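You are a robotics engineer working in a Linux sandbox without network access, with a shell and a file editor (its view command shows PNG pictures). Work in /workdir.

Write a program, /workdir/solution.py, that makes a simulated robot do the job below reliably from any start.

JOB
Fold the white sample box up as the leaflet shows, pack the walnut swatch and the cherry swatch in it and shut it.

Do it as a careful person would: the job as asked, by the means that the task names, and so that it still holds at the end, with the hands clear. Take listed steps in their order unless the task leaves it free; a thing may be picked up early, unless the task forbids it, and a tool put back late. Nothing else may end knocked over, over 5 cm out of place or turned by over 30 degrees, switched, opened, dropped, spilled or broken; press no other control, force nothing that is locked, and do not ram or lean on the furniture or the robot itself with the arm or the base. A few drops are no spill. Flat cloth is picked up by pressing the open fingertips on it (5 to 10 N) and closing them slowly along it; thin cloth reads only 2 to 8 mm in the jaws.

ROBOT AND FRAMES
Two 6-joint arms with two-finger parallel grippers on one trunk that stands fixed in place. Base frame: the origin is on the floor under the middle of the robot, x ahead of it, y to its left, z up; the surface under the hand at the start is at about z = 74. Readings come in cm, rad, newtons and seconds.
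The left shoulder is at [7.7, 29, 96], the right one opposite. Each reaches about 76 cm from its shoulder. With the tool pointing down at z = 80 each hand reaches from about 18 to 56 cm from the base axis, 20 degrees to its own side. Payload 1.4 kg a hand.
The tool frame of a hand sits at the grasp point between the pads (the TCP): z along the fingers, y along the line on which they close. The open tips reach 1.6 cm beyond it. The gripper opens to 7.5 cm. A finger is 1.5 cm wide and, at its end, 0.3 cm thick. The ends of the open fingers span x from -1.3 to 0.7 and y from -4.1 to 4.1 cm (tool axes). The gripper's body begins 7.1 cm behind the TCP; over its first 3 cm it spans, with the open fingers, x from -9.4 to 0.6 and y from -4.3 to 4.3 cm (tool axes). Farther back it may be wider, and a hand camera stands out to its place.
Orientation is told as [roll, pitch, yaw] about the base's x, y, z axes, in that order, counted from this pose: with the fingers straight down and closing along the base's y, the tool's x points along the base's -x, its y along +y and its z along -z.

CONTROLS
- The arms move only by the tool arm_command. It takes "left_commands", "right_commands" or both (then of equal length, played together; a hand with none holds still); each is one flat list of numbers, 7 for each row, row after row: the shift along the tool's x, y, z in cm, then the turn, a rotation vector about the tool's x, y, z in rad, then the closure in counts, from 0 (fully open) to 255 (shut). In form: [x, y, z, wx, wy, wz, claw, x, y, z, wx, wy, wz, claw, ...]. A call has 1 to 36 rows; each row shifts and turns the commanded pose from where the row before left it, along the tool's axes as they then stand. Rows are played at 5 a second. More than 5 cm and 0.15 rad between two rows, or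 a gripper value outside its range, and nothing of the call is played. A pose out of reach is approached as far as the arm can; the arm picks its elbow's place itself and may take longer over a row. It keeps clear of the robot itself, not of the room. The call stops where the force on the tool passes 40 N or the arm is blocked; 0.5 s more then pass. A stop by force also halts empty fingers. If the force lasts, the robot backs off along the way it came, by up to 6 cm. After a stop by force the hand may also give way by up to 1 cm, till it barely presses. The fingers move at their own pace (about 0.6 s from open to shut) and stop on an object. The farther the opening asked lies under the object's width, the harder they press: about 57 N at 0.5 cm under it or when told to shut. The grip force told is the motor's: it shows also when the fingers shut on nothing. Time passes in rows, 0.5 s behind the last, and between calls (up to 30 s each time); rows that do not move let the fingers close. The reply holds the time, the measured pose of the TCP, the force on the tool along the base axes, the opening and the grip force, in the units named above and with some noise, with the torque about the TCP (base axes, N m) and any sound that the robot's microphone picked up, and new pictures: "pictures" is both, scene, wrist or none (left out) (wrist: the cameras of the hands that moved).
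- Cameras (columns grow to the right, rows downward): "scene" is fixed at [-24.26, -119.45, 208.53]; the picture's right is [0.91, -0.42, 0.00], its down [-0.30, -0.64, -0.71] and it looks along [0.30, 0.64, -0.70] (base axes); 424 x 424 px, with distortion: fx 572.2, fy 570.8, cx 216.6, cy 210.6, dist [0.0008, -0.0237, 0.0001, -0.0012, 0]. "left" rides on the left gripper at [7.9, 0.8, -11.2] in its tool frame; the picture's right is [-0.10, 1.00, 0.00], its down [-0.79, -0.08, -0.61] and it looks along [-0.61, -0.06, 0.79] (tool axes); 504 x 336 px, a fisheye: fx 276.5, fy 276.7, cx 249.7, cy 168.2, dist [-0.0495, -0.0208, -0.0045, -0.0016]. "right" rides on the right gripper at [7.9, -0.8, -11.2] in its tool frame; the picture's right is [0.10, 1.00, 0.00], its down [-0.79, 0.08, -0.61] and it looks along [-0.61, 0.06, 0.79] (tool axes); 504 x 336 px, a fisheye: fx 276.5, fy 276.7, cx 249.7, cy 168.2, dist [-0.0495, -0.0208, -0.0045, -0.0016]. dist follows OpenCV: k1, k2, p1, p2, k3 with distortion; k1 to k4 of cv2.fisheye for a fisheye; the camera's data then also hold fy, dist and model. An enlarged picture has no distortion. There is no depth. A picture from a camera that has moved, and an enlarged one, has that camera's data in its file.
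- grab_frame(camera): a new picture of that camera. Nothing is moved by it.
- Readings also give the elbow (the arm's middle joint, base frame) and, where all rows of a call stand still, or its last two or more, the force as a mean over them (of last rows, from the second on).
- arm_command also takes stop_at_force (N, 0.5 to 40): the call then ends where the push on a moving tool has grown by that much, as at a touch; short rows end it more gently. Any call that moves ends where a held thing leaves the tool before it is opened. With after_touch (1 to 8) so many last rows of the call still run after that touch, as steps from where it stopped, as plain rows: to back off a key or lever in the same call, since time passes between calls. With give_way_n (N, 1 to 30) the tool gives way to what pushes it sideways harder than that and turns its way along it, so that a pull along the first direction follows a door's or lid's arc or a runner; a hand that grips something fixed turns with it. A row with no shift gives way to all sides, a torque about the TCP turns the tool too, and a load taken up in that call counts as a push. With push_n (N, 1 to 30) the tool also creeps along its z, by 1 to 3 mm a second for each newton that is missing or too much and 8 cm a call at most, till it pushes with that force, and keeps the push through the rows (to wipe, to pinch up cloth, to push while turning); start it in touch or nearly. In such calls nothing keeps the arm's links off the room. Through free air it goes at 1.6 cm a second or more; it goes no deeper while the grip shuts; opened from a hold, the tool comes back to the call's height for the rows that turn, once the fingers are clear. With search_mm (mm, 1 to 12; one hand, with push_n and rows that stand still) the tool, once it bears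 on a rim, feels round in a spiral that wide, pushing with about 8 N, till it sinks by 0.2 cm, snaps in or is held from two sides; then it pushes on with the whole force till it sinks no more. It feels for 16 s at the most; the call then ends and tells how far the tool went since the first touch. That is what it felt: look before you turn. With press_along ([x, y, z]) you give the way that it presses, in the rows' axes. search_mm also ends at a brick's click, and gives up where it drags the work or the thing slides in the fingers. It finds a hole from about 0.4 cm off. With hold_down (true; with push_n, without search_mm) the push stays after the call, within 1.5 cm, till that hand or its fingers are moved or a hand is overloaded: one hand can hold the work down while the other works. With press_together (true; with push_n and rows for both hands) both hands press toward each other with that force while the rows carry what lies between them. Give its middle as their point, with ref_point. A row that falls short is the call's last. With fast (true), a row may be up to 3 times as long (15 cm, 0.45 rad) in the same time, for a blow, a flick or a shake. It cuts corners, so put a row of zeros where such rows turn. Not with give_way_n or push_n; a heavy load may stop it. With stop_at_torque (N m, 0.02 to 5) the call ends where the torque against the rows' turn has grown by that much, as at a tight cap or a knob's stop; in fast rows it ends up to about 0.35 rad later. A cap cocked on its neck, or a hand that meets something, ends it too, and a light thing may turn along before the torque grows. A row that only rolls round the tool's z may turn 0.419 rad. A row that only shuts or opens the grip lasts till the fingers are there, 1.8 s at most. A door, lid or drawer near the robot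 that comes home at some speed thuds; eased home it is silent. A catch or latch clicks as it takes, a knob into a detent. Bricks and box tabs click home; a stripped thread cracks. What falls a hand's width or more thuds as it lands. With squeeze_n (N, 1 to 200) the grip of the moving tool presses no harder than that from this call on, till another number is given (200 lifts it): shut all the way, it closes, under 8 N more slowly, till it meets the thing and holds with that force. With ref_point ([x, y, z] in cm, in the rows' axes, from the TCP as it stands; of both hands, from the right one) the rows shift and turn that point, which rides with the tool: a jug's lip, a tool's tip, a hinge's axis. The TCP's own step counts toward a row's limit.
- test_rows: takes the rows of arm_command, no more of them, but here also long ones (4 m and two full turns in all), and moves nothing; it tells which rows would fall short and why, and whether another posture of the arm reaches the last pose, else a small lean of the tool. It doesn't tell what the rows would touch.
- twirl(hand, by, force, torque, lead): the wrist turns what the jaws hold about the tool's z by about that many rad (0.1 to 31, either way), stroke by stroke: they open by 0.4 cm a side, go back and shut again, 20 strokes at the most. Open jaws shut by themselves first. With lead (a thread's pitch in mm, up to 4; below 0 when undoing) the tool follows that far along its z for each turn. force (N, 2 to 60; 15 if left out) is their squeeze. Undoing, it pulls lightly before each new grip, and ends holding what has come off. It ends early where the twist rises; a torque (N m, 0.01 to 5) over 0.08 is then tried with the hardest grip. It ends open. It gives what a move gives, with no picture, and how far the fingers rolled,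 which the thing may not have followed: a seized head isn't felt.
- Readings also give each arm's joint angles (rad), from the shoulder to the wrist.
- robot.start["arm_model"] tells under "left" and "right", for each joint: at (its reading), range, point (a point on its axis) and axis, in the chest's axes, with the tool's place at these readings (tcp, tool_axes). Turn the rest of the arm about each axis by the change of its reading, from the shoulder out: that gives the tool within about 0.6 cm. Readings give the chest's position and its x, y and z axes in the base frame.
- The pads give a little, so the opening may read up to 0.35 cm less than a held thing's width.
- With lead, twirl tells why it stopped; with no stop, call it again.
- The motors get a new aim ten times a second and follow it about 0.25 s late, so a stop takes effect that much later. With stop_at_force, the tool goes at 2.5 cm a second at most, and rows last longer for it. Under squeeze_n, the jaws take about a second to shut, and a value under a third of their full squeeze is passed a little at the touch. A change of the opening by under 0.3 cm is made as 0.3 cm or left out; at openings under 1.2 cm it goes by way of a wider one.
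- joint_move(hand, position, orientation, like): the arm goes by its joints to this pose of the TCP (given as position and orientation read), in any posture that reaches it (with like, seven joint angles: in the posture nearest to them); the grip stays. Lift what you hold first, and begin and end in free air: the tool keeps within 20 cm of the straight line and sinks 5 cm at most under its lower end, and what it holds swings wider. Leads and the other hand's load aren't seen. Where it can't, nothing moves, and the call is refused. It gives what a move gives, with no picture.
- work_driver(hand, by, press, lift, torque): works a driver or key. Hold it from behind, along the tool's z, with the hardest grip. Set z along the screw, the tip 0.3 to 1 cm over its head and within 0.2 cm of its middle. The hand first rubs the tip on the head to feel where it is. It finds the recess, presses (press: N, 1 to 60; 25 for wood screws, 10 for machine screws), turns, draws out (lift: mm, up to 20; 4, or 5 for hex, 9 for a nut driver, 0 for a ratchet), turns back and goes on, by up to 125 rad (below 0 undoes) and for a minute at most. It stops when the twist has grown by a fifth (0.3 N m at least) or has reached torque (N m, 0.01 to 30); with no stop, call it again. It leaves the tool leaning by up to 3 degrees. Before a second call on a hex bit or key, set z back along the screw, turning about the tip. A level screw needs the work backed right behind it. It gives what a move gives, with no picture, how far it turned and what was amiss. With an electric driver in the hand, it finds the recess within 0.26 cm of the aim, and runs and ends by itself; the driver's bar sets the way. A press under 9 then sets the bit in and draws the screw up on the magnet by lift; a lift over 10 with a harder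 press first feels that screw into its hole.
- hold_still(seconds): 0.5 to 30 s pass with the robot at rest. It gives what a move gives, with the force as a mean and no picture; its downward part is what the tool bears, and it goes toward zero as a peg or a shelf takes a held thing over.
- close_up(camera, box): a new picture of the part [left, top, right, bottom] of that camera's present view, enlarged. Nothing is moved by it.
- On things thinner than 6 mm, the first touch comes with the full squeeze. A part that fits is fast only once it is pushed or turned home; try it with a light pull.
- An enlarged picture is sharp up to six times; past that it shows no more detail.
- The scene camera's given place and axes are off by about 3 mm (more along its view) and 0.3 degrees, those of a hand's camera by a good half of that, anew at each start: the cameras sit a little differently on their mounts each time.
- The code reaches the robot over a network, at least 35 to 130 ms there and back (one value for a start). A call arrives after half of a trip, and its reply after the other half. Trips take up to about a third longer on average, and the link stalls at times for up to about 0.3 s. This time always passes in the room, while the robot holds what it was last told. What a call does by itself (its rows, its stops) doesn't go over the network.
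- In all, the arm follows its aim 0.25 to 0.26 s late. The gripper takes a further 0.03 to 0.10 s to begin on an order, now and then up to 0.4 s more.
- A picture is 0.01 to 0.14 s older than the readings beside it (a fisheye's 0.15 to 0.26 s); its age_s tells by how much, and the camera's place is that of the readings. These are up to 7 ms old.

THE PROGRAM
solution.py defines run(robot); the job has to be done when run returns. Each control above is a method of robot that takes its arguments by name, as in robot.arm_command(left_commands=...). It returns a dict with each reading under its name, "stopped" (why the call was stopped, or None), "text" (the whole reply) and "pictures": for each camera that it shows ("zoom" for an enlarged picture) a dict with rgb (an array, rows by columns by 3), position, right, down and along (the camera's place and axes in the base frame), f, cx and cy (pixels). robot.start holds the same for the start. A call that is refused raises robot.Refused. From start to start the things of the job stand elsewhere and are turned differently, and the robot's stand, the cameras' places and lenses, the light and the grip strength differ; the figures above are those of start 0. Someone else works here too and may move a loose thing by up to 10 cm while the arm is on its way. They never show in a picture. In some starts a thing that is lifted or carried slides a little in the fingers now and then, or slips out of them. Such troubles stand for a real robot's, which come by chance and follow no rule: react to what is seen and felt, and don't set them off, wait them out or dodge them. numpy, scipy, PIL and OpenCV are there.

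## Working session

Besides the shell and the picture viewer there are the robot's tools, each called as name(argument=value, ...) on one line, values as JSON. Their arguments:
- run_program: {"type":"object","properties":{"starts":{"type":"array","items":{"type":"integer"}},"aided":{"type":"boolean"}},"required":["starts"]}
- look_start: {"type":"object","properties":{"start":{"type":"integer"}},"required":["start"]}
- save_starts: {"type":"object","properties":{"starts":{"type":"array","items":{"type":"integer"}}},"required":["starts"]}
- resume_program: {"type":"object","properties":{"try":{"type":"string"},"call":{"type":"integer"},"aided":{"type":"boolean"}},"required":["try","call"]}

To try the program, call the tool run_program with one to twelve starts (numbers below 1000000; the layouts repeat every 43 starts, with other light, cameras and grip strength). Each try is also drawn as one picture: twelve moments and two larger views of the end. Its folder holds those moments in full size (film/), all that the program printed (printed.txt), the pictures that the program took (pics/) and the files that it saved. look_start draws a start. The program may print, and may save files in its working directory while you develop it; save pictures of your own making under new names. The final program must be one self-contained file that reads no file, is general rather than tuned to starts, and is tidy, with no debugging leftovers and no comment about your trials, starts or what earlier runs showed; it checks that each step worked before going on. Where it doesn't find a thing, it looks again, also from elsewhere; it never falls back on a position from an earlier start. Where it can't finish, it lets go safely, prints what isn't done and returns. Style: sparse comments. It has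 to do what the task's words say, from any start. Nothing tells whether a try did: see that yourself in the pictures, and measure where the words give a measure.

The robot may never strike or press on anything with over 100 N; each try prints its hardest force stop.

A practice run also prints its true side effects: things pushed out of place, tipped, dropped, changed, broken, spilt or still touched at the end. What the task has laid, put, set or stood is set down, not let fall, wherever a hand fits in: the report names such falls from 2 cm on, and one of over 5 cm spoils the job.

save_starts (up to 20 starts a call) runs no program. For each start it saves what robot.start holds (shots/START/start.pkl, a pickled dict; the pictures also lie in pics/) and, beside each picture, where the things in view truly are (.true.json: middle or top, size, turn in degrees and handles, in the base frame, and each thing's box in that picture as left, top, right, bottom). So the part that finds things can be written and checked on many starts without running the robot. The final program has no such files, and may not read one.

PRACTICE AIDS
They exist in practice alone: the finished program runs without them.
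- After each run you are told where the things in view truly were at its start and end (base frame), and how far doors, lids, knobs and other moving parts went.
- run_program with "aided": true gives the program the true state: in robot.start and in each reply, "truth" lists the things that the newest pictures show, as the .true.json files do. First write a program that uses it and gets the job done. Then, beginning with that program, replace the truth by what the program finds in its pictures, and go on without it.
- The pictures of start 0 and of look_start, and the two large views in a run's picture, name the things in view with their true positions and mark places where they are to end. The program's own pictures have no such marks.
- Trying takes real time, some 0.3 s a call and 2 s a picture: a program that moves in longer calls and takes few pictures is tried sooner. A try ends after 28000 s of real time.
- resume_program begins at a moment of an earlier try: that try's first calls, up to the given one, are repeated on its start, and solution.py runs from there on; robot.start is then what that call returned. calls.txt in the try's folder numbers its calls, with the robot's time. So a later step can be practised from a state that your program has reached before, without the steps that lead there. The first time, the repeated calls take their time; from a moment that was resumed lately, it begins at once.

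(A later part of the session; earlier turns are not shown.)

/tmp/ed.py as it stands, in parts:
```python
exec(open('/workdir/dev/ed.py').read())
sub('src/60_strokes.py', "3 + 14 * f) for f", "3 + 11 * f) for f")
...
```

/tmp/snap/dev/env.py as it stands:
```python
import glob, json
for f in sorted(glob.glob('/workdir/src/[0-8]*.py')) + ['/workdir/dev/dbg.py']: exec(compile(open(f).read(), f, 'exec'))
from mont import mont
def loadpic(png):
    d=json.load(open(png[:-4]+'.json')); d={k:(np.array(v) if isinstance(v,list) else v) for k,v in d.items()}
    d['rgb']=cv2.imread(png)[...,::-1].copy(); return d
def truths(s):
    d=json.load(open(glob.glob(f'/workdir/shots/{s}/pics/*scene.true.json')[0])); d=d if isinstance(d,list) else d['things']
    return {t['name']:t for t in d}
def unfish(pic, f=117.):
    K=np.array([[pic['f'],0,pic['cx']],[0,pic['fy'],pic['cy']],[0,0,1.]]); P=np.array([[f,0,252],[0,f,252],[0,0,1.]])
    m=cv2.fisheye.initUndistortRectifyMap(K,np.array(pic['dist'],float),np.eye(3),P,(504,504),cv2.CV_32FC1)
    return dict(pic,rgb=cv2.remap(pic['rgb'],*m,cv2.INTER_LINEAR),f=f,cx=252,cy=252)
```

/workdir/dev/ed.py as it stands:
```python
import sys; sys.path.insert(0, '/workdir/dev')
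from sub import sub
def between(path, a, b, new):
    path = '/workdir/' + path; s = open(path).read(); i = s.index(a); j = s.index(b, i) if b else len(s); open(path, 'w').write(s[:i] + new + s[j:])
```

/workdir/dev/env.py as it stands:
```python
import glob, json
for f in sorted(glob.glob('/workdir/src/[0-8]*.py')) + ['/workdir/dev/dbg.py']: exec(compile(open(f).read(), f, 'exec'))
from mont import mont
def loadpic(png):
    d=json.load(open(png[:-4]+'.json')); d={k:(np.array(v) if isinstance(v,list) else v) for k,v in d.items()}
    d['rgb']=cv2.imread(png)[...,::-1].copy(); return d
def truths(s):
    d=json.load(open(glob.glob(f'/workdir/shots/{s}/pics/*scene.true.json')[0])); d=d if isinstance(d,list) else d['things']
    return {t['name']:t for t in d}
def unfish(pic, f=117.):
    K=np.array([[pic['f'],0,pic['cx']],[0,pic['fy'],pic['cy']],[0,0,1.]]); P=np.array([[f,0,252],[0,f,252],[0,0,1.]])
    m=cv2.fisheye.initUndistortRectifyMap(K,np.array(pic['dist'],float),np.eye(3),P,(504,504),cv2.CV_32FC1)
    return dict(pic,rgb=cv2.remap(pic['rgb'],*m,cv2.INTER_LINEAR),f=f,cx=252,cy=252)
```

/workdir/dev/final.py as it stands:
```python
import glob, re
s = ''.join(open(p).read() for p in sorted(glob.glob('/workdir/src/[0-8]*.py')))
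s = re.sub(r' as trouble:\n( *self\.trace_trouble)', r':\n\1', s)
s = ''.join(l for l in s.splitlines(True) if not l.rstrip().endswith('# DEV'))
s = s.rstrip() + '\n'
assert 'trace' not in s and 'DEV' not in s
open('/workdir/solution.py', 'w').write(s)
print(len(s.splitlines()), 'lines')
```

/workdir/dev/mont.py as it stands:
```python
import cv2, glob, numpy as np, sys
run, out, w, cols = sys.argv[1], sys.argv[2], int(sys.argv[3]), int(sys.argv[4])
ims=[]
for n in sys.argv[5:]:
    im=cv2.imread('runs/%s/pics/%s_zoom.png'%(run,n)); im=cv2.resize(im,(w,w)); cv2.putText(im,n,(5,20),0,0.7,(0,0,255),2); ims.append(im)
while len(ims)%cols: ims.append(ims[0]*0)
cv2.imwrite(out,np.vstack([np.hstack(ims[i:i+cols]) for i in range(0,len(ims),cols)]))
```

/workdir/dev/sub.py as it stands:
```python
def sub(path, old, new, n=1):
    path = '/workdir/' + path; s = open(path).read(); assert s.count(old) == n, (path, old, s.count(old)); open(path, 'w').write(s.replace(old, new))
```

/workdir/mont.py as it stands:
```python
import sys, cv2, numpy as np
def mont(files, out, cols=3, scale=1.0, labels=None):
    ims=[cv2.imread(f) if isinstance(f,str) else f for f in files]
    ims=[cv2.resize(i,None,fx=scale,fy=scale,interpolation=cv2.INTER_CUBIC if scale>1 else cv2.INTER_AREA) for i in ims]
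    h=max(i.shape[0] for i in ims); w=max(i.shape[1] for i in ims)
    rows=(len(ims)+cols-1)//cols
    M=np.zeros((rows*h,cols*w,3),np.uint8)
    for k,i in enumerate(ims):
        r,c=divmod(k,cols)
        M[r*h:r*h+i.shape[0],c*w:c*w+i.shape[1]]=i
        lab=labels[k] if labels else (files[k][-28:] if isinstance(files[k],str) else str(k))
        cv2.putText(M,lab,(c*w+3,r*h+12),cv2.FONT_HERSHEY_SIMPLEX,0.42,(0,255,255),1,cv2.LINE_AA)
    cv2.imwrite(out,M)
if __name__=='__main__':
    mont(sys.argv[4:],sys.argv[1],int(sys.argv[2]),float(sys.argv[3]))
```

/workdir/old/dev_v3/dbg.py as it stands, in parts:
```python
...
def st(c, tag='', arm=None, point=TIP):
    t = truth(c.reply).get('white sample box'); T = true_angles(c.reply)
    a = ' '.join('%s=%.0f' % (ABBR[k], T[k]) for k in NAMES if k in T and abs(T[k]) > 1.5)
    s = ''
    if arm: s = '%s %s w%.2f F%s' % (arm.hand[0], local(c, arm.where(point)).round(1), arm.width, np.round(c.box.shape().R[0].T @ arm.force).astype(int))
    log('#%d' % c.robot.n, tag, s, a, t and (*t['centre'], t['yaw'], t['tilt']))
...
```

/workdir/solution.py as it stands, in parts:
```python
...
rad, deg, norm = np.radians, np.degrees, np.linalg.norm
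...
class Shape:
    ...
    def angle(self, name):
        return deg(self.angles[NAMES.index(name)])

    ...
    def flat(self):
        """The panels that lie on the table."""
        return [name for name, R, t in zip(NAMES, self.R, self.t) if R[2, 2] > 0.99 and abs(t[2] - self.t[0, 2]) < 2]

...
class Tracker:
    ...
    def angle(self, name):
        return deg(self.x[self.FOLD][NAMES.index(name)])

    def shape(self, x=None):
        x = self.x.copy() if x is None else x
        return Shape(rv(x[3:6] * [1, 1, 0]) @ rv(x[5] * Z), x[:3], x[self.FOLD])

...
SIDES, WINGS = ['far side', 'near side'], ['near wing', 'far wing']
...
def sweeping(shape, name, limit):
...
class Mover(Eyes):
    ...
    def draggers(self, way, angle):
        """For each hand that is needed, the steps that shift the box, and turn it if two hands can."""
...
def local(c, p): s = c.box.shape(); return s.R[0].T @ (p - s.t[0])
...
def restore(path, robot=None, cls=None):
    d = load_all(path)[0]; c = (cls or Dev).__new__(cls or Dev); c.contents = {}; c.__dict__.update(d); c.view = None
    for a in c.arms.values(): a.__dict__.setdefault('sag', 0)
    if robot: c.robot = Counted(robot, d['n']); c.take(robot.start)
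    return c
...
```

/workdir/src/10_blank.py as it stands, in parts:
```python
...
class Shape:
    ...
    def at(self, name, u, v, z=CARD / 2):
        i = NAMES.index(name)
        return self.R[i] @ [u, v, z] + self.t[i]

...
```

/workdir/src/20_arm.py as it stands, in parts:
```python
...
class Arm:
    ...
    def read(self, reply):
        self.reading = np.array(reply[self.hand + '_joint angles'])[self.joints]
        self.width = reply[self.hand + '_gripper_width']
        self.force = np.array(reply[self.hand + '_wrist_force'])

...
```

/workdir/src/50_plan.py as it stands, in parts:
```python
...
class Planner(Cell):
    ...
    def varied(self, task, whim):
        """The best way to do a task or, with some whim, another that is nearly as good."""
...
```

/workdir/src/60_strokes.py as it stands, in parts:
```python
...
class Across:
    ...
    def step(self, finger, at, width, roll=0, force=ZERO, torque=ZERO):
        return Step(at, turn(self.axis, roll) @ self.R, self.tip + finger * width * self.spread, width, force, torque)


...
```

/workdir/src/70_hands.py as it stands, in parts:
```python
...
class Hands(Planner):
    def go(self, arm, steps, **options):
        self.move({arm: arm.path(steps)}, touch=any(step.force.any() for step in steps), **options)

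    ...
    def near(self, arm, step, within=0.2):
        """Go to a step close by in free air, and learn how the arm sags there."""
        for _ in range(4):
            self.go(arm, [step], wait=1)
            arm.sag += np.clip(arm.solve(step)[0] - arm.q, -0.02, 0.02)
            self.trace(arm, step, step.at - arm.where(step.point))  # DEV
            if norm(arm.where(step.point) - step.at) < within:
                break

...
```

```bash
cd /workdir && sed -n 251,257p runs/085_start138/log.txt | cut -c1-200; echo; sed -n 250,256p runs/085_start224/log.txt | cut -c1-200; echo; sed -n 278,283p runs/085_start95/log.txt | cut -c1-200; echo;  sed -n 209,213p runs/085_start181/log.txt | cut -c1-200; echo; grep -h -B3 "passed its limit" runs/08[35]*/log.txt runs/077*/log.txt | cut -c1-150 | head -90
```

```text
  #347 look r 274/18 err(-0.8 -0.2 -0) 
      #348 r at [ -0.2 -18.8   0.1] lag [ 0.2  0.3 -0.1] F [ 1.  3. -6.] ff [0. 0. 0.] w4.6  (38.5, 2.2, -1.0)
      #349 r at [ -0.3 -18.8   0.1] lag [ 0.3  0.3 -0.1] F [ 2.  4. -8.] ff [0. 0. 0.] w4.6  (38.5, 2.2, -1.0)
      #350 r at [ -0.3 -18.7   0.1] lag [ 0.3  0.2 -0.1] F [  3.   5. -10.] ff [0. 0. 0.] w4.6  (38.5, 2.2, -1.0)
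      #351 r at [ -0.3 -18.8   0.1] lag [ 0.3  0.2 -0.1] F [  3.   6. -13.] ff [0. 0. 0.] w4.6  (38.5, 2.2, -1.0)
      #353 r at [  0.2 -17.    1.5] lag [-0.2  0.5  1. ] F [1. 6. 1.] ff [-0.  3.  1.] w4.6 inner=21 top=5 (38.5, 2.3, -1.0)
      #354 r at [  0.2 -16.7   2.1] lag [-0.2  0.2  0.4] F [1. 6. 1.] ff [-0.  3.  1.] w4.6 inner=24 top=7 front=1 (38.5, 2.3, -1.0)

  #350 look r 257/42 err(-1.0 -0.4 -1) 
      #351 r at [  2.  -18.7  -0. ] lag [0.2 0.2 0. ] F [ 0.  1. -2.] ff [0. 0. 0.] w4.7  (44.2, 5.9, -15.0)
      #352 r at [  2.5 -18.3   0.2] lag [-0.3 -0.1 -0.2] F [ 0.  1. -2.] ff [0. 0. 0.] w4.7  (44.2, 5.9, -15.0)
      #353 r at [  2.3 -18.4   0. ] lag [-0.1 -0.  -0. ] F [-0.  1. -1.] ff [0. 0. 0.] w4.7  (44.2, 5.9, -15.0)
      #355 r at [  2.  -16.7   2.3] lag [0.2 0.3 0.2] F [0. 3. 2.] ff [-0.  3.  1.] w4.4 inner=23 top=7 front=6 (44.2, 5.9, -15.0)
      #356 r at [  2.2 -15.6   4. ] lag [0. 0. 0.] F [0. 3. 1.] ff [0. 3. 1.] w4.4 inner=28 top=11 front=14 (44.2, 5.9, -15.0)
      #357 r at [  2.1 -14.3   5.7] lag [0.1 0.  0.1] F [0. 2. 2.] ff [-0.  2.  1.] w4.4 front=28 (44.2, 5.9, -15.0)

  #389 look r 217/15 err(-1.1 -0.3 -1) NFE=90/86
      #390 r at [ -2.1 -18.5   0.1] lag [-0.1 -0.  -0.1] F [-1.  2. -4.] ff [0. 0. 0.] w4.5 NS=91 (44.1, 6.0, -27.0)
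      #392 r at [ -2.  -16.5   2.5] lag [-0.2  0.  -0. ] F [-0.  4.  1.] ff [-0.  3.  1.] w4.5 inner=25 top=7 front=6 (44.1, 6.0, -27.0)
      #393 r at [ -2.  -15.4   4.1] lag [-0.2 -0.3 -0.1] F [-0.  2.  2.] ff [0. 3. 1.] w4.5 inner=31 top=11 front=13 (44.1, 6.0, -27.0)
      #394 r at [ -2.  -14.2   5.8] lag [-0.2 -0.2  0. ] F [-0.  2.  3.] ff [0. 2. 1.] w4.5 inner=29 front=27 (44.1, 6.0, -27.0)
      #395 r at [ -2.  -12.5   7.1] lag [-0.2  0.3 -0.1] F [-1.  4. -4.] ff [ 0.  3. -1.] w4.5 inner=30 front=41 (44.1, 6.0, -27.0)

  #288 look r 222/14 err(-1.0 -0.2 -1) 
      #289 r at [ -0.2 -18.9   0.2] lag [ 0.2  0.3 -0.2] F [-1.  2. -4.] ff [0. 0. 0.] w4.4  (40.5, 6.0, -16.0)
      #290 r at [  0.2 -18.6   0.1] lag [-0.2 -0.1 -0.1] F [-0.  2. -4.] ff [0. 0. 0.] w4.4  (40.5, 6.0, -16.0)
      #292 r at [  0.1 -16.6   2.6] lag [-0.1 -0.1 -0.1] F [-0.  4.  1.] ff [-0.  3.  1.] w4.5 inner=24 top=7 front=7 (40.5, 6.0, -16.0)
      #293 r at [  0.1 -15.6   4.1] lag [-0.1 -0.3  0. ] F [0. 3. 0.] ff [-0.  3.  1.] w4.5 inner=28 top=10 front=14 (40.5, 6.0, -16.0)

  #227 look l 313/18 err(0.2 0.1 0) 
      #228 l at [ 3.9 10.3  0.7] lag [ 0.2 -0.3  0.3] F [-0. -0. -2.] ff [0. 0. 0.] w7.3 front=0 back=-0 FS=89 (35.0, 10.1, 28.0)
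      #229 l at [4.2 9.9 1. ] lag [-0.1  0.1  0. ] F [ 0. -0.  3.] ff [0. 0. 0.] w7.3  (35.0, 10.1, 28.0)
   !! #230 arm_command stopped in row 2 (left hand): the force on the tool passed its limit at 40 N (the readings are from after the stop); the comman
--
#90 PINCH_UP far side: right ('far side', -5.5, -1, 0) merit 1.25 help None
  #93 look r 267/7 err(-0.2 -0.7 -1) 
      #94 r at [ 8.9 -5.5  1.1] lag [ 0.2 -0.   0.1] F [-0. -0. -2.] ff [0. 0. 0.] w6.2  (37.4, 7.1, -28.0)
   !! #95 arm_command stopped in row 3 (right hand): the force on the tool passed its limit at 40 N (the readings are from after the stop); the comman
--
      #625 r at [ 0.  -7.3  3.9] lag [-0.  -1.  -0.6] F [-0.  2. -7.] ff [ 0.  3. -7.] w1.7 top=50 inner=35 (41.7, 10.9, -28.0)
   !! #626 arm_command stopped in row 3 (right hand): the held thing left the tool; the commanded pose is now the measured one
   !! #627 arm_command stopped in row 1 (right hand): the held thing left the tool; the commanded pose is now the measured one
   !! #629 arm_command stopped in row 4 (right hand): the force on the tool passed its limit at 40 N (the readings are from after the stop); the comma
--
#89 CARRY_OVER far side: right ('far side', 180, -5.5, -1, 14, (12, 32)) merit 1.50 help (('base', np.float64(-5.0), 3), 25, 7.5, 90, 0, 90)
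  #91 look l 182/3 err(0.1 0.2 2) 
      #92 l at [-5.4  3.   1.1] lag [ 0.3 -0.1 -0.1] F [ 0. -1. -3.] ff [0. 0. 0.] w7.5 FS=16 (35.1, 6.4, -29.0)
   !! #93 arm_command stopped in row 3 (left hand): the force on the tool passed its limit at 40 N (the readings are from after the stop); the command
--
      #168 l at [-6.5  5.6  1.8] lag [ 0.4 -0.1 -0.5] F [ 10.  -6. -33.] ff [  5.   0. -20.] w3.0 NFE=-56 (35.2, 6.3, -28.0)
      #169 l at [-6.6  5.6  1.8] lag [ 0.4 -0.1 -0.4] F [ 10.  -6. -33.] ff [  5.   0. -20.] w3.0  (35.2, 6.3, -28.0)
      #170 l at [-6.5  5.6  1.8] lag [ 0.4 -0.1 -0.5] F [ 10.  -6. -33.] ff [  5.   0. -20.] w3.0  (35.2, 6.3, -28.0)
   !! #171 arm_command stopped in row 1 (left hand): the force on the tool passed its limit at 41 N (the readings are from after the stop); the comman
   !! #173 arm_command stopped in row 7 (left hand): the force on the tool passed its limit at 47 N (the readings are from after the stop); the comman
--
  #192 look r 137/36 err(0.2 0.6 1) 
      #193 r at [  0.4 -10.7   0.7] lag [0.1 0.4 0.3] F [-0.  1. -1.] ff [0. 0. 0.] w7.5 NS=89 NBE=-22 NFE=-28 (35.4, 5.6, -29.0)
      #194 r at [ 0.5 -9.9  1.1] lag [-0.  -0.3 -0.1] F [-0. -2.  5.] ff [0. 0. 0.] w7.5  (35.4, 5.6, -29.0)
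   !! #195 arm_command stopped in row 4 (right hand): the force on the tool passed its limit at 40 N (the readings are from after the stop); the comma
--
  #400 look l 186/69 err(0.0 0.5 1) 
      #401 l at [-0.2  5.4  0.8] lag [0.3 0.1 0.2] F [ 0. -0. -1.] ff [0. 0. 0.] w0.0 NS=89 (39.2, 9.4, -4.0)
  #404 look r 191/43 err(0.4 0.6 2) 
   !! #405 arm_command stopped in row 2 (right hand): the force on the tool passed its limit at 40 N (the readings are from after the stop); the comma
--
      #448 r at [-2.3 -8.   3.8] lag [ 0.1 -0.3 -0.3] F [ 1.  4. -5.] ff [ 0.  3. -3.] w2.4 front=90 top=62 inner=18 (38.3, 6.7, 2.0)
      #449 r at [-2.2 -8.1  3.9] lag [-0.  -0.3 -0.5] F [  1.   4. -10.] ff [ 0.  3. -7.] w1.6 top=81 inner=19 (38.3, 6.7, 2.0)
   !! #450 arm_command stopped in row 3 (right hand): the held thing left the tool; the commanded pose is now the measured one
   !! #452 arm_command stopped in row 3 (right hand): the force on the tool passed its limit at 40 N (the readings are from after the stop); the comma
--
      #703 l at [ 0.  -7.6  5.7] lag [0.1 0.  0.1] F [0. 0. 1.] ff [0. 0. 0.] w0.0  (38.5, 16.1, 1.0)
      #704 l at [-0.4 -7.3  5.1] lag [ 0.5 -0.3  0. ] F [ 0. -0. -7.] ff [-0. -0. -5.] w0.0  (38.5, 16.1, 1.0)
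      #705 l at [-0.4 -7.2  5.1] lag [ 0.5 -0.4  0. ] F [  0.  -0. -12.] ff [ -0.  -0. -12.] w0.0  (38.5, 16.1, 1.0)
   !! #706 arm_command stopped in row 4 (left hand): the force on the tool passed its limit at 40 N (the readings are from after the stop); the comman
--
  #102 look l 285/11 err(-0.6 0.4 1) 
      #103 l at [9.  3.3 1.1] lag [ 0.  -0.3  0.1] F [-0. -0. -0.] ff [0. 0. 0.] w6.2  (37.9, 9.8, 27.0)
      #104 l at [9.  3.1 1.1] lag [ 0.  -0.1  0.1] F [ 0. -0.  2.] ff [0. 0. 0.] w6.2  (37.9, 9.8, 27.0)
   !! #107 arm_command stopped in row 5 (left hand): the force on the tool passed its limit at 40 N (the readings are from after the stop); the comman
--
   !! #551 arm_command stopped in row 2 (right hand): the held thing left the tool; the commanded pose is now the measured one
      #553 r at [-2.1 -7.4  4.1] lag [-0.1 -0.9 -0.5] F [ 0.  2. -3.] ff [-0.  3. -3.] w2.5 front=68 top=40 inner=38 (40.9, 13.2, 2.0)
      #554 r at [-2.1 -8.5  3.2] lag [-0.1  0.1  0.2] F [-1.  1. -5.] ff [-0.  3. -7.] w1.8 front=43 top=72 inner=48 (40.9, 13.2, 2.0)
   !! #555 arm_command stopped in row 3 (right hand): the force on the tool passed its limit at 40 N (the readings are from after the stop); the comma
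--
      #665 r at [ 0.1 -9.3  3.6] lag [-0.1  1.  -0.2] F [  2.  11. -12.] ff [-0.  3. -7.] w2.1 NS=92 NFE=96 front=72 top=41 inner=82 FS=91 FFE=94 (33.
      #666 r at [ 0.2 -8.9  4.1] lag [-0.2  0.6 -0.8] F [  2.   9. -22.] ff [  0.   2. -13.] w1.5 front=80 top=-5 inner=127 FS=90 FFE=91 (33.1, 18.3, 
      #667 r at [ 0.2 -8.1  4. ] lag [-0.2 -0.2 -1. ] F [  2.   6. -24.] ff [  0.   2. -18.] w1.4 front=91 top=26 inner=116 FFE=94 (33.1, 18.3, 14.0)
   !! #668 arm_command stopped in row 2 (right hand): the force on the tool passed its limit at 40 N (the readings are from after the stop); the comma
      #670 r at [ 0.1 -8.2  2.7] lag [-0.1 -0.1 -0.4] F [ -0.   3. -21.] ff [  0.   2. -20.] w1.2 NFE=90 front=90 top=66 inner=109 FFE=90 (33.0, 18.4,
      #671 r at [-0.7 -8.2  0.4] lag [ 0.7 -0.1  1.2] F [ -1.   2. -12.] ff [  0.   2. -16.] w1.1 top=64 inner=113 (33.0, 18.4, 13.0)
      #672 r at [-0.9 -8.2  0.4] lag [ 0.9 -0.1  1.2] F [ 0.  1. -1.] ff [ 0.  2. -6.] w1.2  (33.0, 18.4, 13.0)
   !! #677 arm_command stopped in row 5 (left hand): the force on the tool passed its limit at 40 N (the readings are from after the stop); the comman
--
  #326 look l 210/36 err(-1.2 -0.3 -1) 
      #327 l at [-0.2  5.6  0.9] lag [ 0.2 -0.2  0.1] F [-0. -1. -2.] ff [0. 0. 0.] w0.0  (38.4, 2.1, -1.0)
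  #330 look r 203/28 err(-1.0 -0.2 -0) 
   !! #331 arm_command stopped in row 2 (right hand): the force on the tool passed its limit at 40 N (the readings are from after the stop); the comma
--
  #329 look l 210/44 err(-1.1 -0.5 -1) 
      #330 l at [0.  5.6 0.7] lag [ 0.2 -0.1  0.2] F [ 0. -1. -1.] ff [0. 0. 0.] w0.0  (44.1, 5.9, -15.0)
  #333 look r 267/28 err(-1.0 -0.5 -1) 
   !! #334 arm_command stopped in row 2 (right hand): the force on the tool passed its limit at 40 N (the readings are from after the stop); the comma
--
      #383 r at [ 0.5 -3.8  3.5] lag [-0.5 -0.8 -0.4] F [-1.  0. -5.] ff [ 0.  1. -5.] w4.2 top=84 front=90 FFE=94 FS=89 (44.2, 5.9, -15.0)
      #384 r at [ 0.4 -4.5  3.1] lag [-0.4 -0.8 -0.7] F [-1.  1. -4.] ff [-0.  2. -4.] w3.4 inner=31 top=93 FFE=92 FS=90 (44.2, 5.9, -15.0)
      #385 r at [ 0.3 -8.   1.6] lag [-0.3 -0.3 -0. ] F [-1.  1. -9.] ff [ 0.  2. -9.] w3.4 inner=40 top=98 (44.2, 5.9, -15.0)
   !! #386 arm_command stopped in row 1 (right hand): the force on the tool passed its limit at 40 N (the readings are from after the stop); the comma
--
      #421 l at [-9.2 24.4 -0. ] lag [2.5 0.1 1.6] F [ 8. -1. -8.] ff [ 3.  0. -5.] w3.1 NW=64 (38.7, -9.1, -18.0)
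      #422 l at [-9.2 24.6 -0.1] lag [ 2.8 -0.1  1.2] F [ 12.  -3. -14.] ff [ 3. -0. -6.] w3.1  (38.7, -9.1, -18.0)
      #423 l at [-9.2 24.5 -0.1] lag [2.9 0.  0.8] F [ 18.  -6. -27.] ff [ 2.  0. -9.] w3.1  (38.7, -9.1, -18.0)
   !! #424 arm_command stopped in row 1 (left hand): the force on the tool passed its limit at 42 N (the readings are from after the stop); the comman
   !! #426 arm_command stopped in row 4 (left hand): the force on the tool passed its limit at 46 N (the readings are from after the stop); the comman
--
  #368 look l 131/97 err(-1.2 -0.3 -1) NFE=90/86
      #369 l at [0.  5.5 0.7] lag [ 0.2 -0.   0.3] F [-0. -1. -0.] ff [0. 0. 0.] w0.0  (44.0, 6.2, -27.0)
  #372 look r 217/24 err(-1.1 -0.3 -1) NFE=90/86
   !! #373 arm_command stopped in row 2 (right hand): the force on the tool passed its limit at 40 N (the readings are from after the stop); the comma
```

```bash
cd /workdir && python3 - <<'EOF'
exec(open('/workdir/dev/ed.py').read())
sub('src/70_hands.py', """            self.go(arm, [step], wait=1)
            arm.sag""", """            self.go(arm, [step], pace=1 if step.at[2] < self.table + 0.6 else 4, wait=1)
            arm.sag""")
EOF
export OMP_NUM_THREADS=1 OPENBLAS_NUM_THREADS=1
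(timeout 500 python3 - 9 < dev/dry.py > /tmp/dry9.txt 2>&1 &) ; timeout 500 python3 - 38 < dev/dry.py > /tmp/dry38.txt 2>&1; sleep 5; tail -42 /tmp/dry9.txt | cut -c1-200; tail -42 /tmp/dry38.txt | cut -c1-200
```

```text
9 finished
   sim 738 s, real 71 s; MOVE 6 slide 9 CARRY [ 3 NUDGE 0 TROUBLE 0 LIMIT 0 NO GAZE 0
38 finished
   sim 962 s, real 253 s; MOVE 12 slide 20 CARRY [ 5 NUDGE 0 TROUBLE 0 LIMIT 0 NO GAZE 0
```

```bash
cd /workdir && export OMP_NUM_THREADS=1 OPENBLAS_NUM_THREADS=1 && timeout 400 python3 - <<'EOF'
exec(open('dev/env.py').read())
for n in (504, 596, 634):
    c = restore('runs/085_start181/st/%d.pkl' % n); shape = c.box.shape()
    print(n, c.box.pose, {k: round(c.box.angle(k)) for k in WINGS + ['tuck']}, shape.flat())
    for way, ang in (([3, -4, 0], 10), ([-3, 4, 0], -12), ([4, 0, 0], 0)):
        try:
            s = c.draggers(np.array(way, float), ang)
            print('   drag', way, ang, {a.hand: local(c, st[0].at).round(1) for a, st in s.items()})
        except Trouble as e: print('   ', e)
    task = sweeping(shape, 'near wing', 180)
    for whim in (0, 0.1, 0.3, 0.6):
        p = c.varied(task, whim); print('   varied', whim, p.arm and p.arm.hand, p.option, round(p.merit, 2))
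    if p.arm: print([round(norm(s.force), 1) for s in task.way(shape, p.option)])
EOF
python3 - < dev/final.py; wc solution.py; grep -c "DEV\|trace" solution.py; python3 -c "import ast;ast.parse(open('solution.py').read())"; python3 -m pyflakes solution.py 2>&1 | head
```

```text
504 [ 37.12 -10.77 -17.12] {'near wing': 93, 'far wing': 0, 'tuck': 56} ['base', 'back', 'lid', 'far wing']
   drag [3, -4, 0] 10 {'left': array([ 5. , 23. ,  0.3]), 'right': array([-5. , -4. ,  0.3])}
   drag [-3, 4, 0] -12 {'left': array([ 5. , 23. ,  0.3]), 'right': array([-5. , -4. ,  0.3])}
   drag [4, 0, 0] 0 {'left': array([0. , 4. , 0.3])}
   varied 0 left ('near wing', 180, 22.8, 1, 0, (24, 24)) 0.91
   varied 0.1 left ('near wing', 180, 24.5, 1, 0, (24, 24)) 0.91
   varied 0.3 left ('near wing', 180, 22.8, -1, 14, (24, 24)) 0.87
   varied 0.6 left ('near wing', 180, 19.3, 1, 0, (24, 24)) 0.63
[np.float64(0.0), np.float64(0.0), np.float64(0.0), np.float64(1.1), np.float64(0.3), np.float64(0.6), np.float64(0.9), np.float64(1.2), np.float64(1.5), np.float64(1.8), np.float64(2.1), np.float64(2.4), np.float64(2.7), np.float64(6.0), np.float64(7.0), np.float64(9.0), np.float64(12.0), np.float64(1.6), np.float64(1.6), np.float64(0.0), np.float64(0.0)]
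2299 lines
  2299  14635 115714 solution.py
0
python3.13: No module named pyflakesTraceback (most recent call last):
  File "<stdin>", line 3, in <module>
  File "/workdir/dev/dbg.py", line 105, in restore
    d = load_all(path)[0]; c = (cls or Dev).__new__(cls or Dev); c.contents = {}; c.__dict__.update(d); c.view = None
        ~~~~~~~~^^^^^^
  File "/workdir/dev/dbg.py", line 33, in load_all
    with open(path, 'rb') as f:
         ~~~~^^^^^^^^^^^^
FileNotFoundError: [Errno 2] No such file or directory: 'runs/085_start181/st/596.pkl'
```

```bash
cd /workdir && cp -r src old/src_v14 && cp solution.py old/solution_086.py
```

```text
(no output)
```

run_program(starts=[310,139,140,141,142,143,144,145,146,147,148,149])

```text
start 310: the program ran to its end; ended at 1149 s after 697 calls; force stops 1, the hardest at 40 N; side effects: none; picture: runs/086_start310/film.png
truly, at the start (base frame, cm): white sample box middle [45.2, -1.7, 74.1], turned -30.0 degrees; walnut swatch middle [41.2, -34.0, 74.8], turned 160.0 degrees; white sample box inside top [45.3, -1.6, 74.3], turned -30.0 degrees; cherry swatch middle [59.5, -25.9, 74.8], turned -142.0 degrees; white sample box inner wall middle [37.4, -15.5, 74.1], turned to 0.0 degrees (shut 90.0, open 0.0); white sample box left lid wing middle [46.0, 21.8, 74.1], turned to 0.0 degrees (shut 90.0, open 0.0); white sample box wall top middle [38.7, -13.2, 74.1], turned to -0.0 degrees (shut 90.0, open 0.0); white sample box right front ear middle [50.3, -17.0, 74.1], turned to -0.0 degrees (shut 90.0, open 0.0); white sample box front wall middle [40.0, -10.9, 74.1], turned to -0.0 degrees (shut 90.0, open 0.0); white sample box left back ear middle [40.0, 13.3, 74.1], turned to 0.0 degrees (shut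 90.0, open 0.0); white sample box left front ear middle [29.5, -5.1, 74.1], turned to -0.0 degrees (shut 90.0, open 0.0); white sample box lid flap middle [60.1, 24.4, 74.1], turned to 0.0 degrees (shut 90.0, open 0.0); white sample box lid middle [55.4, 16.1, 74.1], turned to 0.0 degrees (shut 90.0, open 0.0); white sample box left side middle [34.8, 4.2, 74.1], turned to 0.0 degrees (shut 90.0, open 0.0); white sample box right side middle [55.7, -7.7, 74.1], turned to 0.0 degrees (shut 90.0, open 0.0); white sample box back wall middle [50.4, 7.4, 74.1], turned to -0.0 degrees (shut 90.0, open 0.0)
truly, at the end (base frame, cm): white sample box middle [41.5, -13.6, 74.1], turned 6.0 degrees; walnut swatch middle [45.0, -13.0, 75.1], turned 97.0 degrees; white sample box inside top [41.5, -13.4, 74.3], turned 6.0 degrees; cherry swatch middle [37.8, -12.7, 75.1], turned -83.0 degrees; white sample box left front ear middle [35.7, -22.1, 76.4], turned to 89.6 degrees (shut 90.0, open 0.0); white sample box wall top middle [42.3, -21.4, 78.9], turned to 86.5 degrees (shut 90.0, open 0.0); white sample box front wall middle [42.4, -21.7, 76.5], turned to 89.4 degrees (shut 90.0, open 0.0); white sample box inner wall middle [42.3, -21.0, 76.6], turned to 92.7 degrees (shut 90.0, open 0.0); white sample box lid flap middle [42.2, -20.5, 76.3], turned to 84.6 degrees (shut 90.0, open 0.0); white sample box left side middle [32.0, -14.6, 76.5], turned to 91.3 degrees (shut 90.0, open 0.0); white sample box left lid wing middle [32.3, -14.0, 76.7], turned to 89.7 degrees (shut 90.0, open 0.0); white sample box right front ear middle [49.0, -20.6, 76.5], turned to 89.6 degrees (shut 90.0, open 0.0); white sample box lid middle [41.4, -12.9, 78.5], turned to 95.0 degrees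 (shut 90.0, open 0.0); white sample box left back ear middle [33.8, -6.5, 76.4], turned to 89.5 degrees (shut 90.0, open 0.0); white sample box right side middle [51.1, -12.5, 76.5], turned to 89.8 degrees (shut 90.0, open 0.0); white sample box back wall middle [40.6, -5.3, 76.5], turned to 87.5 degrees (shut 90.0, open 0.0)
truly, parts that move: white sample box inner wall turns from 90 (shut) to 0 (open) degrees: 0 at the start, 0 to 110.1 on the way, 92.7 at the end; white sample box left lid wing turns from 90 (shut) to 0 (open) degrees: 0 at the start, 0 to 172 on the way, 89.7 at the end; white sample box wall top turns from 90 (shut) to 0 (open) degrees: -0 at the start, -0.3 to 97.7 on the way, 86.5 at the end; white sample box right front ear turns from 90 (shut) to 0 (open) degrees: -0 at the start, -78.9 to 172 on the way, 89.6 at the end; white sample box front wall turns from 90 (shut) to 0 (open) degrees: -0 at the start, -0.5 to 91.1 on the way, 89.4 at the end; white sample box left back ear turns from 90 (shut) to 0 (open) degrees: 0 at the start, -78.9 to 172 on the way, 89.5 at the end; white sample box left front ear turns from 90 (shut) to 0 (open) degrees: -0 at the start, -78.9 to 172 on the way, 89.6 at the end; white sample box lid flap turns from 90 (shut) to 0 (open) degrees: 0 at the start, 0 to 109.7 on the way, 84.6 at the end

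start 139: the program ran to its end; ended at 1237 s after 730 calls; force stops 0; side effects: none; picture: runs/086_start139/film.png
truly, at the start (base frame, cm): white sample box middle [34.1, 3.8, 74.1], turned -5.0 degrees; walnut swatch middle [30.0, -24.7, 74.8], turned 166.0 degrees; white sample box inside top [34.1, 4.0, 74.3], turned -5.0 degrees; cherry swatch middle [59.6, -24.0, 74.8], turned -180.0 degrees; white sample box back wall middle [34.9, 14.3, 74.1], turned to -0.0 degrees (shut 90.0, open 0.0); white sample box left side middle [22.1, 4.8, 74.1], turned to 0.0 degrees (shut 90.0, open 0.0); white sample box left back ear middle [23.0, 15.2, 74.1], turned to 0.0 degrees (shut 90.0, open 0.0); white sample box right side middle [46.0, 2.8, 74.1], turned to 0.0 degrees (shut 90.0, open 0.0); white sample box front wall middle [33.2, -6.7, 74.1], turned to -0.0 degrees (shut 90.0, open 0.0); white sample box right back ear middle [46.9, 13.3, 74.1], turned to 0.0 degrees (shut 90.0, open 0.0); white sample box lid middle [35.7, 24.3, 74.1], turned to 0.0 degrees (shut 90.0, open 0.0); white sample box wall top middle [33.0, -9.4, 74.1], turned to -0.0 degrees (shut 90.0, open 0.0); white sample box left front ear middle [21.2, -5.9, 74.1], turned to -0.0 degrees (shut 90.0, open 0.0); white sample box left lid wing middle [24.8, 25.5, 74.1], turned to 0.0 degrees (shut 90.0, open 0.0); white sample box inner wall middle [32.8, -12.0, 74.1], turned to 0.0 degrees (shut 90.0, open 0.0); white sample box right front ear middle [45.2, -7.9, 74.1], turned to -0.0 degrees (shut 90.0, open 0.0)
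truly, at the end (base frame, cm): white sample box middle [42.7, -11.4, 74.1], turned 5.0 degrees; walnut swatch middle [45.9, -9.9, 75.1], turned -83.0 degrees; white sample box inside top [42.7, -11.2, 74.3], turned 5.0 degrees; cherry swatch middle [38.1, -10.8, 75.1], turned 98.0 degrees; white sample box left front ear middle [36.7, -19.8, 76.5], turned to 89.6 degrees (shut 90.0, open 0.0); white sample box wall top middle [43.4, -19.2, 78.9], turned to 88.8 degrees (shut 90.0, open 0.0); white sample box front wall middle [43.5, -19.5, 76.5], turned to 89.4 degrees (shut 90.0, open 0.0); white sample box inner wall middle [43.4, -18.8, 76.6], turned to 90.4 degrees (shut 90.0, open 0.0); white sample box lid flap middle [43.4, -18.4, 76.3], turned to 84.7 degrees (shut 90.0, open 0.0); white sample box left side middle [33.1, -12.3, 76.5], turned to 89.8 degrees (shut 90.0, open 0.0); white sample box left lid wing middle [33.5, -11.8, 76.7], turned to 89.8 degrees (shut 90.0, open 0.0); white sample box right front ear middle [50.2, -18.6, 76.5], turned to 89.6 degrees (shut 90.0, open 0.0); white sample box lid middle [42.6, -10.7, 78.5], turned to 95.0 degrees (shut 90.0, open 0.0); white sample box left back ear middle [35.0, -4.2, 76.5], turned to 89.4 degrees (shut 90.0, open 0.0); white sample box right lid wing middle [51.8, -10.0, 76.7], turned to 90.5 degrees (shut 90.0, open 0.0); white sample box right side middle [52.3, -10.5, 76.5], turned to 89.7 degrees (shut 90.0, open 0.0)
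truly, parts that move: white sample box back wall turns from 90 (shut) to 0 (open) degrees: -0 at the start, -1.3 to 90.5 on the way, 87.5 at the end; white sample box left side turns from 90 (shut) to 0 (open) degrees: 0 at the start, 0 to 155.2 on the way, 89.8 at the end; white sample box left back ear turns from 90 (shut) to 0 (open) degrees: 0 at the start, -60.2 to 172 on the way, 89.4 at the end; white sample box right side turns from 90 (shut) to 0 (open) degrees: 0 at the start, 0 to 157.7 on the way, 89.7 at the end; white sample box front wall turns from 90 (shut) to 0 (open) degrees: -0 at the start, -0.2 to 90.8 on the way, 89.4 at the end; white sample box right back ear turns from 90 (shut) to 0 (open) degrees: 0 at the start, -61.3 to 172 on the way, 89.4 at the end; white sample box lid turns from 90 (shut) to 0 (open) degrees: 0 at the start, -1.6 to 95 on the way, 95 at the end; white sample box wall top turns from 90 (shut) to 0 (open) degrees: -0 at the start, -0.6 to 98.2 on the way, 88.8 at the end

start 140: the program ran to its end; ended at 1448 s after 867 calls; force stops 1, the hardest at 40 N; side effects: none; picture: runs/086_start140/film.png
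truly, at the start (base frame, cm): white sample box middle [41.9, 12.7, 74.1], turned -3.0 degrees; walnut swatch middle [37.3, -25.7, 74.8], turned -38.0 degrees; white sample box inside top [41.9, 12.9, 74.3], turned -3.0 degrees; cherry swatch middle [58.8, -20.7, 74.8], turned 63.0 degrees; white sample box left side middle [29.9, 13.2, 74.1], turned to 0.0 degrees (shut 90.0, open 0.0); white sample box left front ear middle [29.5, 2.5, 74.1], turned to -0.0 degrees (shut 90.0, open 0.0); white sample box left back ear middle [30.4, 23.7, 74.1], turned to 0.0 degrees (shut 90.0, open 0.0); white sample box front wall middle [41.5, 2.2, 74.1], turned to -0.0 degrees (shut 90.0, open 0.0); white sample box back wall middle [42.4, 23.2, 74.1], turned to -0.0 degrees (shut 90.0, open 0.0); white sample box wall top middle [41.3, -0.5, 74.1], turned to -0.0 degrees (shut 90.0, open 0.0); white sample box inner wall middle [41.2, -3.1, 74.1], turned to 0.0 degrees (shut 90.0, open 0.0); white sample box left lid wing middle [31.9, 34.0, 74.1], turned to 0.0 degrees (shut 90.0, open 0.0); white sample box right side middle [53.9, 12.2, 74.1], turned to 0.0 degrees (shut 90.0, open 0.0); white sample box lid middle [42.8, 33.2, 74.1], turned to 0.0 degrees (shut 90.0, open 0.0); white sample box right front ear middle [53.4, 1.4, 74.1], turned to -0.0 degrees (shut 90.0, open 0.0); white sample box right back ear middle [54.4, 22.6, 74.1], turned to 0.0 degrees (shut 90.0, open 0.0)
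truly, at the end (base frame, cm): white sample box middle [42.6, -10.1, 74.1], turned 6.0 degrees; walnut swatch middle [45.8, -8.6, 75.1], turned 96.0 degrees; white sample box inside top [42.6, -9.9, 74.3], turned 6.0 degrees; cherry swatch middle [38.4, -10.2, 75.1], turned 96.0 degrees; white sample box left front ear middle [36.7, -18.6, 76.5], turned to 89.6 degrees (shut 90.0, open 0.0); white sample box wall top middle [43.4, -17.9, 78.8], turned to 93.6 degrees (shut 90.0, open 0.0); white sample box front wall middle [43.4, -18.2, 76.5], turned to 89.4 degrees (shut 90.0, open 0.0); white sample box inner wall middle [43.3, -17.5, 76.5], turned to 85.5 degrees (shut 90.0, open 0.0); white sample box lid flap middle [43.3, -17.1, 76.3], turned to 84.6 degrees (shut 90.0, open 0.0); white sample box left side middle [33.0, -11.1, 76.5], turned to 89.7 degrees (shut 90.0, open 0.0); white sample box left lid wing middle [33.3, -10.5, 76.7], turned to 88.6 degrees (shut 90.0, open 0.0); white sample box right front ear middle [50.1, -17.2, 76.5], turned to 89.6 degrees (shut 90.0, open 0.0); white sample box lid middle [42.5, -9.4, 78.5], turned to 95.0 degrees (shut 90.0, open 0.0); white sample box left back ear middle [34.8, -3.0, 76.5], turned to 89.4 degrees (shut 90.0, open 0.0); white sample box right lid wing middle [51.6, -8.7, 76.7], turned to 91.6 degrees (shut 90.0, open 0.0); white sample box right side middle [52.2, -9.1, 76.5], turned to 89.7 degrees (shut 90.0, open 0.0)
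truly, parts that move: white sample box left side turns from 90 (shut) to 0 (open) degrees: 0 at the start, 0 to 156.6 on the way, 89.7 at the end; white sample box left front ear turns from 90 (shut) to 0 (open) degrees: -0 at the start, -64.5 to 172 on the way, 89.6 at the end; white sample box left back ear turns from 90 (shut) to 0 (open) degrees: 0 at the start, -56.1 to 172 on the way, 89.4 at the end; white sample box front wall turns from 90 (shut) to 0 (open) degrees: -0 at the start, -0.2 to 91 on the way, 89.4 at the end; white sample box back wall turns from 90 (shut) to 0 (open) degrees: -0 at the start, -1.5 to 90.5 on the way, 87.5 at the end; white sample box wall top turns from 90 (shut) to 0 (open) degrees: -0 at the start, -0.6 to 97.6 on the way, 93.6 at the end; white sample box inner wall turns from 90 (shut) to 0 (open) degrees: 0 at the start, 0 to 110.2 on the way, 85.5 at the end; white sample box left lid wing turns from 90 (shut) to 0 (open) degrees: 0 at the start, 0 to 172 on the way, 88.6 at the end

start 141: the program ran to its end; ended at 1241 s after 795 calls; force stops 5, the hardest at 43 N; side effects: none; picture: runs/086_start141/film.png
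truly, at the start (base frame, cm): white sample box middle [28.2, 6.1, 74.1], turned -6.0 degrees; walnut swatch middle [35.7, -20.2, 74.8], turned 55.0 degrees; white sample box inside top [28.2, 6.2, 74.3], turned -6.0 degrees; cherry swatch middle [48.6, -20.9, 74.8], turned 146.0 degrees; white sample box front wall middle [27.1, -4.4, 74.1], turned to -0.0 degrees (shut 90.0, open 0.0); white sample box wall top middle [26.9, -7.1, 74.1], turned to -0.0 degrees (shut 90.0, open 0.0); white sample box left side middle [16.2, 7.3, 74.1], turned to 0.0 degrees (shut 90.0, open 0.0); white sample box back wall middle [29.3, 16.6, 74.1], turned to -0.0 degrees (shut 90.0, open 0.0); white sample box right side middle [40.2, 4.9, 74.1], turned to 0.0 degrees (shut 90.0, open 0.0); white sample box inner wall middle [26.6, -9.7, 74.1], turned to 0.0 degrees (shut 90.0, open 0.0); white sample box left front ear middle [15.2, -3.4, 74.1], turned to -0.0 degrees (shut 90.0, open 0.0); white sample box right front ear middle [39.1, -5.8, 74.1], turned to -0.0 degrees (shut 90.0, open 0.0); white sample box left back ear middle [17.3, 17.7, 74.1], turned to 0.0 degrees (shut 90.0, open 0.0); white sample box right back ear middle [41.2, 15.3, 74.1], turned to 0.0 degrees (shut 90.0, open 0.0); white sample box lid middle [30.3, 26.5, 74.1], turned to 0.0 degrees (shut 90.0, open 0.0); white sample box left lid wing middle [19.3, 27.9, 74.1], turned to 0.0 degrees (shut 90.0, open 0.0)
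truly, at the end (base frame, cm): white sample box middle [45.3, 16.3, 74.1], turned 0.0 degrees; walnut swatch middle [49.2, -37.6, 74.8], turned -1.0 degrees; white sample box inside top [45.3, 16.5, 74.3], turned 0.0 degrees; cherry swatch middle [35.6, -37.3, 74.8], turned -179.0 degrees; white sample box left lid wing middle [34.2, 37.1, 74.2], turned to 0.3 degrees (shut 90.0, open 0.0); white sample box lid middle [45.2, 36.9, 74.2], turned to -0.1 degrees (shut 90.0, open 0.0); white sample box lid flap middle [45.1, 46.4, 74.2], turned to 0.3 degrees (shut 90.0, open 0.0); white sample box left back ear middle [38.3, 24.3, 76.5], turned to 86.6 degrees (shut 90.0, open 0.0); white sample box back wall middle [45.3, 26.9, 74.2], turned to 0.1 degrees (shut 90.0, open 0.0); white sample box left side middle [35.7, 16.3, 76.5], turned to 90.7 degrees (shut 90.0, open 0.0); white sample box right lid wing middle [56.2, 37.2, 74.2], turned to 0.2 degrees (shut 90.0, open 0.0); white sample box right back ear middle [52.2, 24.1, 76.4], turned to 91.0 degrees (shut 90.0, open 0.0); white sample box left front ear middle [38.7, 8.4, 76.5], turned to 88.5 degrees (shut 90.0, open 0.0); white sample box right side middle [54.9, 16.4, 76.5], turned to 91.6 degrees (shut 90.0, open 0.0); white sample box front wall middle [45.4, 6.2, 75.4], turned to 32.4 degrees (shut 90.0, open 0.0); white sample box inner wall middle [45.4, 4.5, 79.4], turned to 53.7 degrees (shut 90.0, open 0.0)
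truly, parts that move: white sample box front wall turns from 90 (shut) to 0 (open) degrees: -0 at the start, -0.5 to 90.7 on the way, 32.4 at the end; white sample box wall top turns from 90 (shut) to 0 (open) degrees: -0 at the start, -0.7 to 58.3 on the way, 21.5 at the end; white sample box left side turns from 90 (shut) to 0 (open) degrees: 0 at the start, 0 to 155.2 on the way, 90.7 at the end; white sample box back wall turns from 90 (shut) to 0 (open) degrees: -0 at the start, -2.7 to 4.3 on the way, 0.1 at the end; white sample box right side turns from 90 (shut) to 0 (open) degrees: 0 at the start, 0 to 161.4 on the way, 91.6 at the end; white sample box inner wall turns from 90 (shut) to 0 (open) degrees: 0 at the start, -4.3 to 136.9 on the way, 53.7 at the end; white sample box left front ear turns from 90 (shut) to 0 (open) degrees: -0 at the start, -50.6 to 172 on the way, 88.5 at the end; white sample box right front ear turns from 90 (shut) to 0 (open) degrees: -0 at the start, -78.8 to 172 on the way, 89.2 at the end
Not done from folding the box on: the front wall would not stay folded.

start 142: the program ran to its end; ended at 1289 s after 763 calls; force stops 0; side effects: none; picture: runs/086_start142/film.png
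truly, at the start (base frame, cm): white sample box middle [34.1, 25.3, 74.1], turned -2.0 degrees; walnut swatch middle [32.4, -2.4, 74.8], turned 87.0 degrees; white sample box inside top [34.1, 25.5, 74.3], turned -2.0 degrees; cherry swatch middle [45.4, -9.0, 74.8], turned -22.0 degrees; white sample box left side middle [22.0, 25.6, 74.1], turned to 0.0 degrees (shut 90.0, open 0.0); white sample box back wall middle [34.3, 35.8, 74.1], turned to -0.0 degrees (shut 90.0, open 0.0); white sample box front wall middle [33.8, 14.8, 74.1], turned to -0.0 degrees (shut 90.0, open 0.0); white sample box left back ear middle [22.3, 36.1, 74.1], turned to 0.0 degrees (shut 90.0, open 0.0); white sample box left front ear middle [21.8, 14.9, 74.1], turned to -0.0 degrees (shut 90.0, open 0.0); white sample box wall top middle [33.7, 12.1, 74.1], turned to -0.0 degrees (shut 90.0, open 0.0); white sample box right side middle [46.1, 25.0, 74.1], turned to 0.0 degrees (shut 90.0, open 0.0); white sample box inner wall middle [33.6, 9.4, 74.1], turned to 0.0 degrees (shut 90.0, open 0.0); white sample box right back ear middle [46.3, 35.4, 74.1], turned to 0.0 degrees (shut 90.0, open 0.0); white sample box right front ear middle [45.8, 14.2, 74.1], turned to -0.0 degrees (shut 90.0, open 0.0); white sample box lid middle [34.6, 45.8, 74.1], turned to 0.0 degrees (shut 90.0, open 0.0); white sample box left lid wing middle [23.6, 46.4, 74.1], turned to 0.0 degrees (shut 90.0, open 0.0)
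truly, at the end (base frame, cm): white sample box middle [43.3, -7.5, 74.1], turned 15.0 degrees; walnut swatch middle [46.6, -5.9, 75.1], turned -73.0 degrees; white sample box inside top [43.3, -7.4, 74.3], turned 15.0 degrees; cherry swatch middle [39.2, -8.0, 75.1], turned -74.0 degrees; white sample box left front ear middle [38.9, -16.8, 76.5], turned to 89.6 degrees (shut 90.0, open 0.0); white sample box wall top middle [45.4, -15.1, 78.9], turned to 86.6 degrees (shut 90.0, open 0.0); white sample box front wall middle [45.5, -15.4, 76.5], turned to 89.4 degrees (shut 90.0, open 0.0); white sample box inner wall middle [45.3, -14.7, 76.6], turned to 92.5 degrees (shut 90.0, open 0.0); white sample box left side middle [34.0, -10.0, 76.5], turned to 89.8 degrees (shut 90.0, open 0.0); white sample box lid flap middle [45.2, -14.3, 76.3], turned to 84.7 degrees (shut 90.0, open 0.0); white sample box left lid wing middle [34.3, -9.4, 76.7], turned to 89.6 degrees (shut 90.0, open 0.0); white sample box right front ear middle [51.9, -13.3, 76.5], turned to 89.6 degrees (shut 90.0, open 0.0); white sample box lid middle [43.2, -6.8, 78.5], turned to 94.9 degrees (shut 90.0, open 0.0); leaflet middle [63.2, 20.2, 87.3], turned -94.0 degrees; white sample box left back ear middle [34.5, -1.8, 76.5], turned to 89.5 degrees (shut 90.0, open 0.0)
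truly, parts that move: white sample box left side turns from 90 (shut) to 0 (open) degrees: 0 at the start, 0 to 155 on the way, 89.8 at the end; white sample box back wall turns from 90 (shut) to 0 (open) degrees: -0 at the start, -1.6 to 90.5 on the way, 87.5 at the end; white sample box front wall turns from 90 (shut) to 0 (open) degrees: -0 at the start, -0.3 to 90.9 on the way, 89.4 at the end; white sample box left back ear turns from 90 (shut) to 0 (open) degrees: 0 at the start, -59.7 to 172 on the way, 89.5 at the end; white sample box left front ear turns from 90 (shut) to 0 (open) degrees: -0 at the start, -50.2 to 172 on the way, 89.6 at the end; white sample box wall top turns from 90 (shut) to 0 (open) degrees: -0 at the start, -0.8 to 97.7 on the way, 86.6 at the end; white sample box right side turns from 90 (shut) to 0 (open) degrees: 0 at the start, 0 to 161.4 on the way, 89.7 at the end; white sample box inner wall turns from 90 (shut) to 0 (open) degrees: 0 at the start, 0 to 109.9 on the way, 92.5 at the end

start 143: the program ran to its end; ended at 1328 s after 775 calls; force stops 3, the hardest at 40 N; side effects: none; picture: runs/086_start143/film.png
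truly, at the start (base frame, cm): white sample box middle [26.1, 15.4, 74.1], turned 25.0 degrees; walnut swatch middle [21.5, -15.7, 74.8], turned 142.0 degrees; white sample box inside top [26.1, 15.5, 74.3], turned 25.0 degrees; cherry swatch middle [37.2, -13.2, 74.8], turned -109.0 degrees; white sample box right side middle [37.0, 20.5, 74.1], turned to 0.0 degrees (shut 90.0, open 0.0); white sample box right front ear middle [41.5, 10.7, 74.1], turned to -0.0 degrees (shut 90.0, open 0.0); white sample box front wall middle [30.6, 5.8, 74.1], turned to -0.0 degrees (shut 90.0, open 0.0); white sample box wall top middle [31.7, 3.4, 74.1], turned to -0.0 degrees (shut 90.0, open 0.0); white sample box right back ear middle [32.6, 29.9, 74.1], turned to 0.0 degrees (shut 90.0, open 0.0); white sample box inner wall middle [32.8, 1.0, 74.1], turned to -0.0 degrees (shut 90.0, open 0.0); white sample box back wall middle [21.7, 24.9, 74.1], turned to -0.0 degrees (shut 90.0, open 0.0); white sample box left front ear middle [19.8, 0.6, 74.1], turned to -0.0 degrees (shut 90.0, open 0.0); white sample box left side middle [15.2, 10.3, 74.1], turned to 0.0 degrees (shut 90.0, open 0.0); leaflet middle [58.2, 34.6, 87.3], turned -78.0 degrees; white sample box right lid wing middle [27.3, 38.9, 74.1], turned to 0.0 degrees (shut 90.0, open 0.0); white sample box lid middle [17.5, 34.0, 74.1], turned to -0.0 degrees (shut 90.0, open 0.0)
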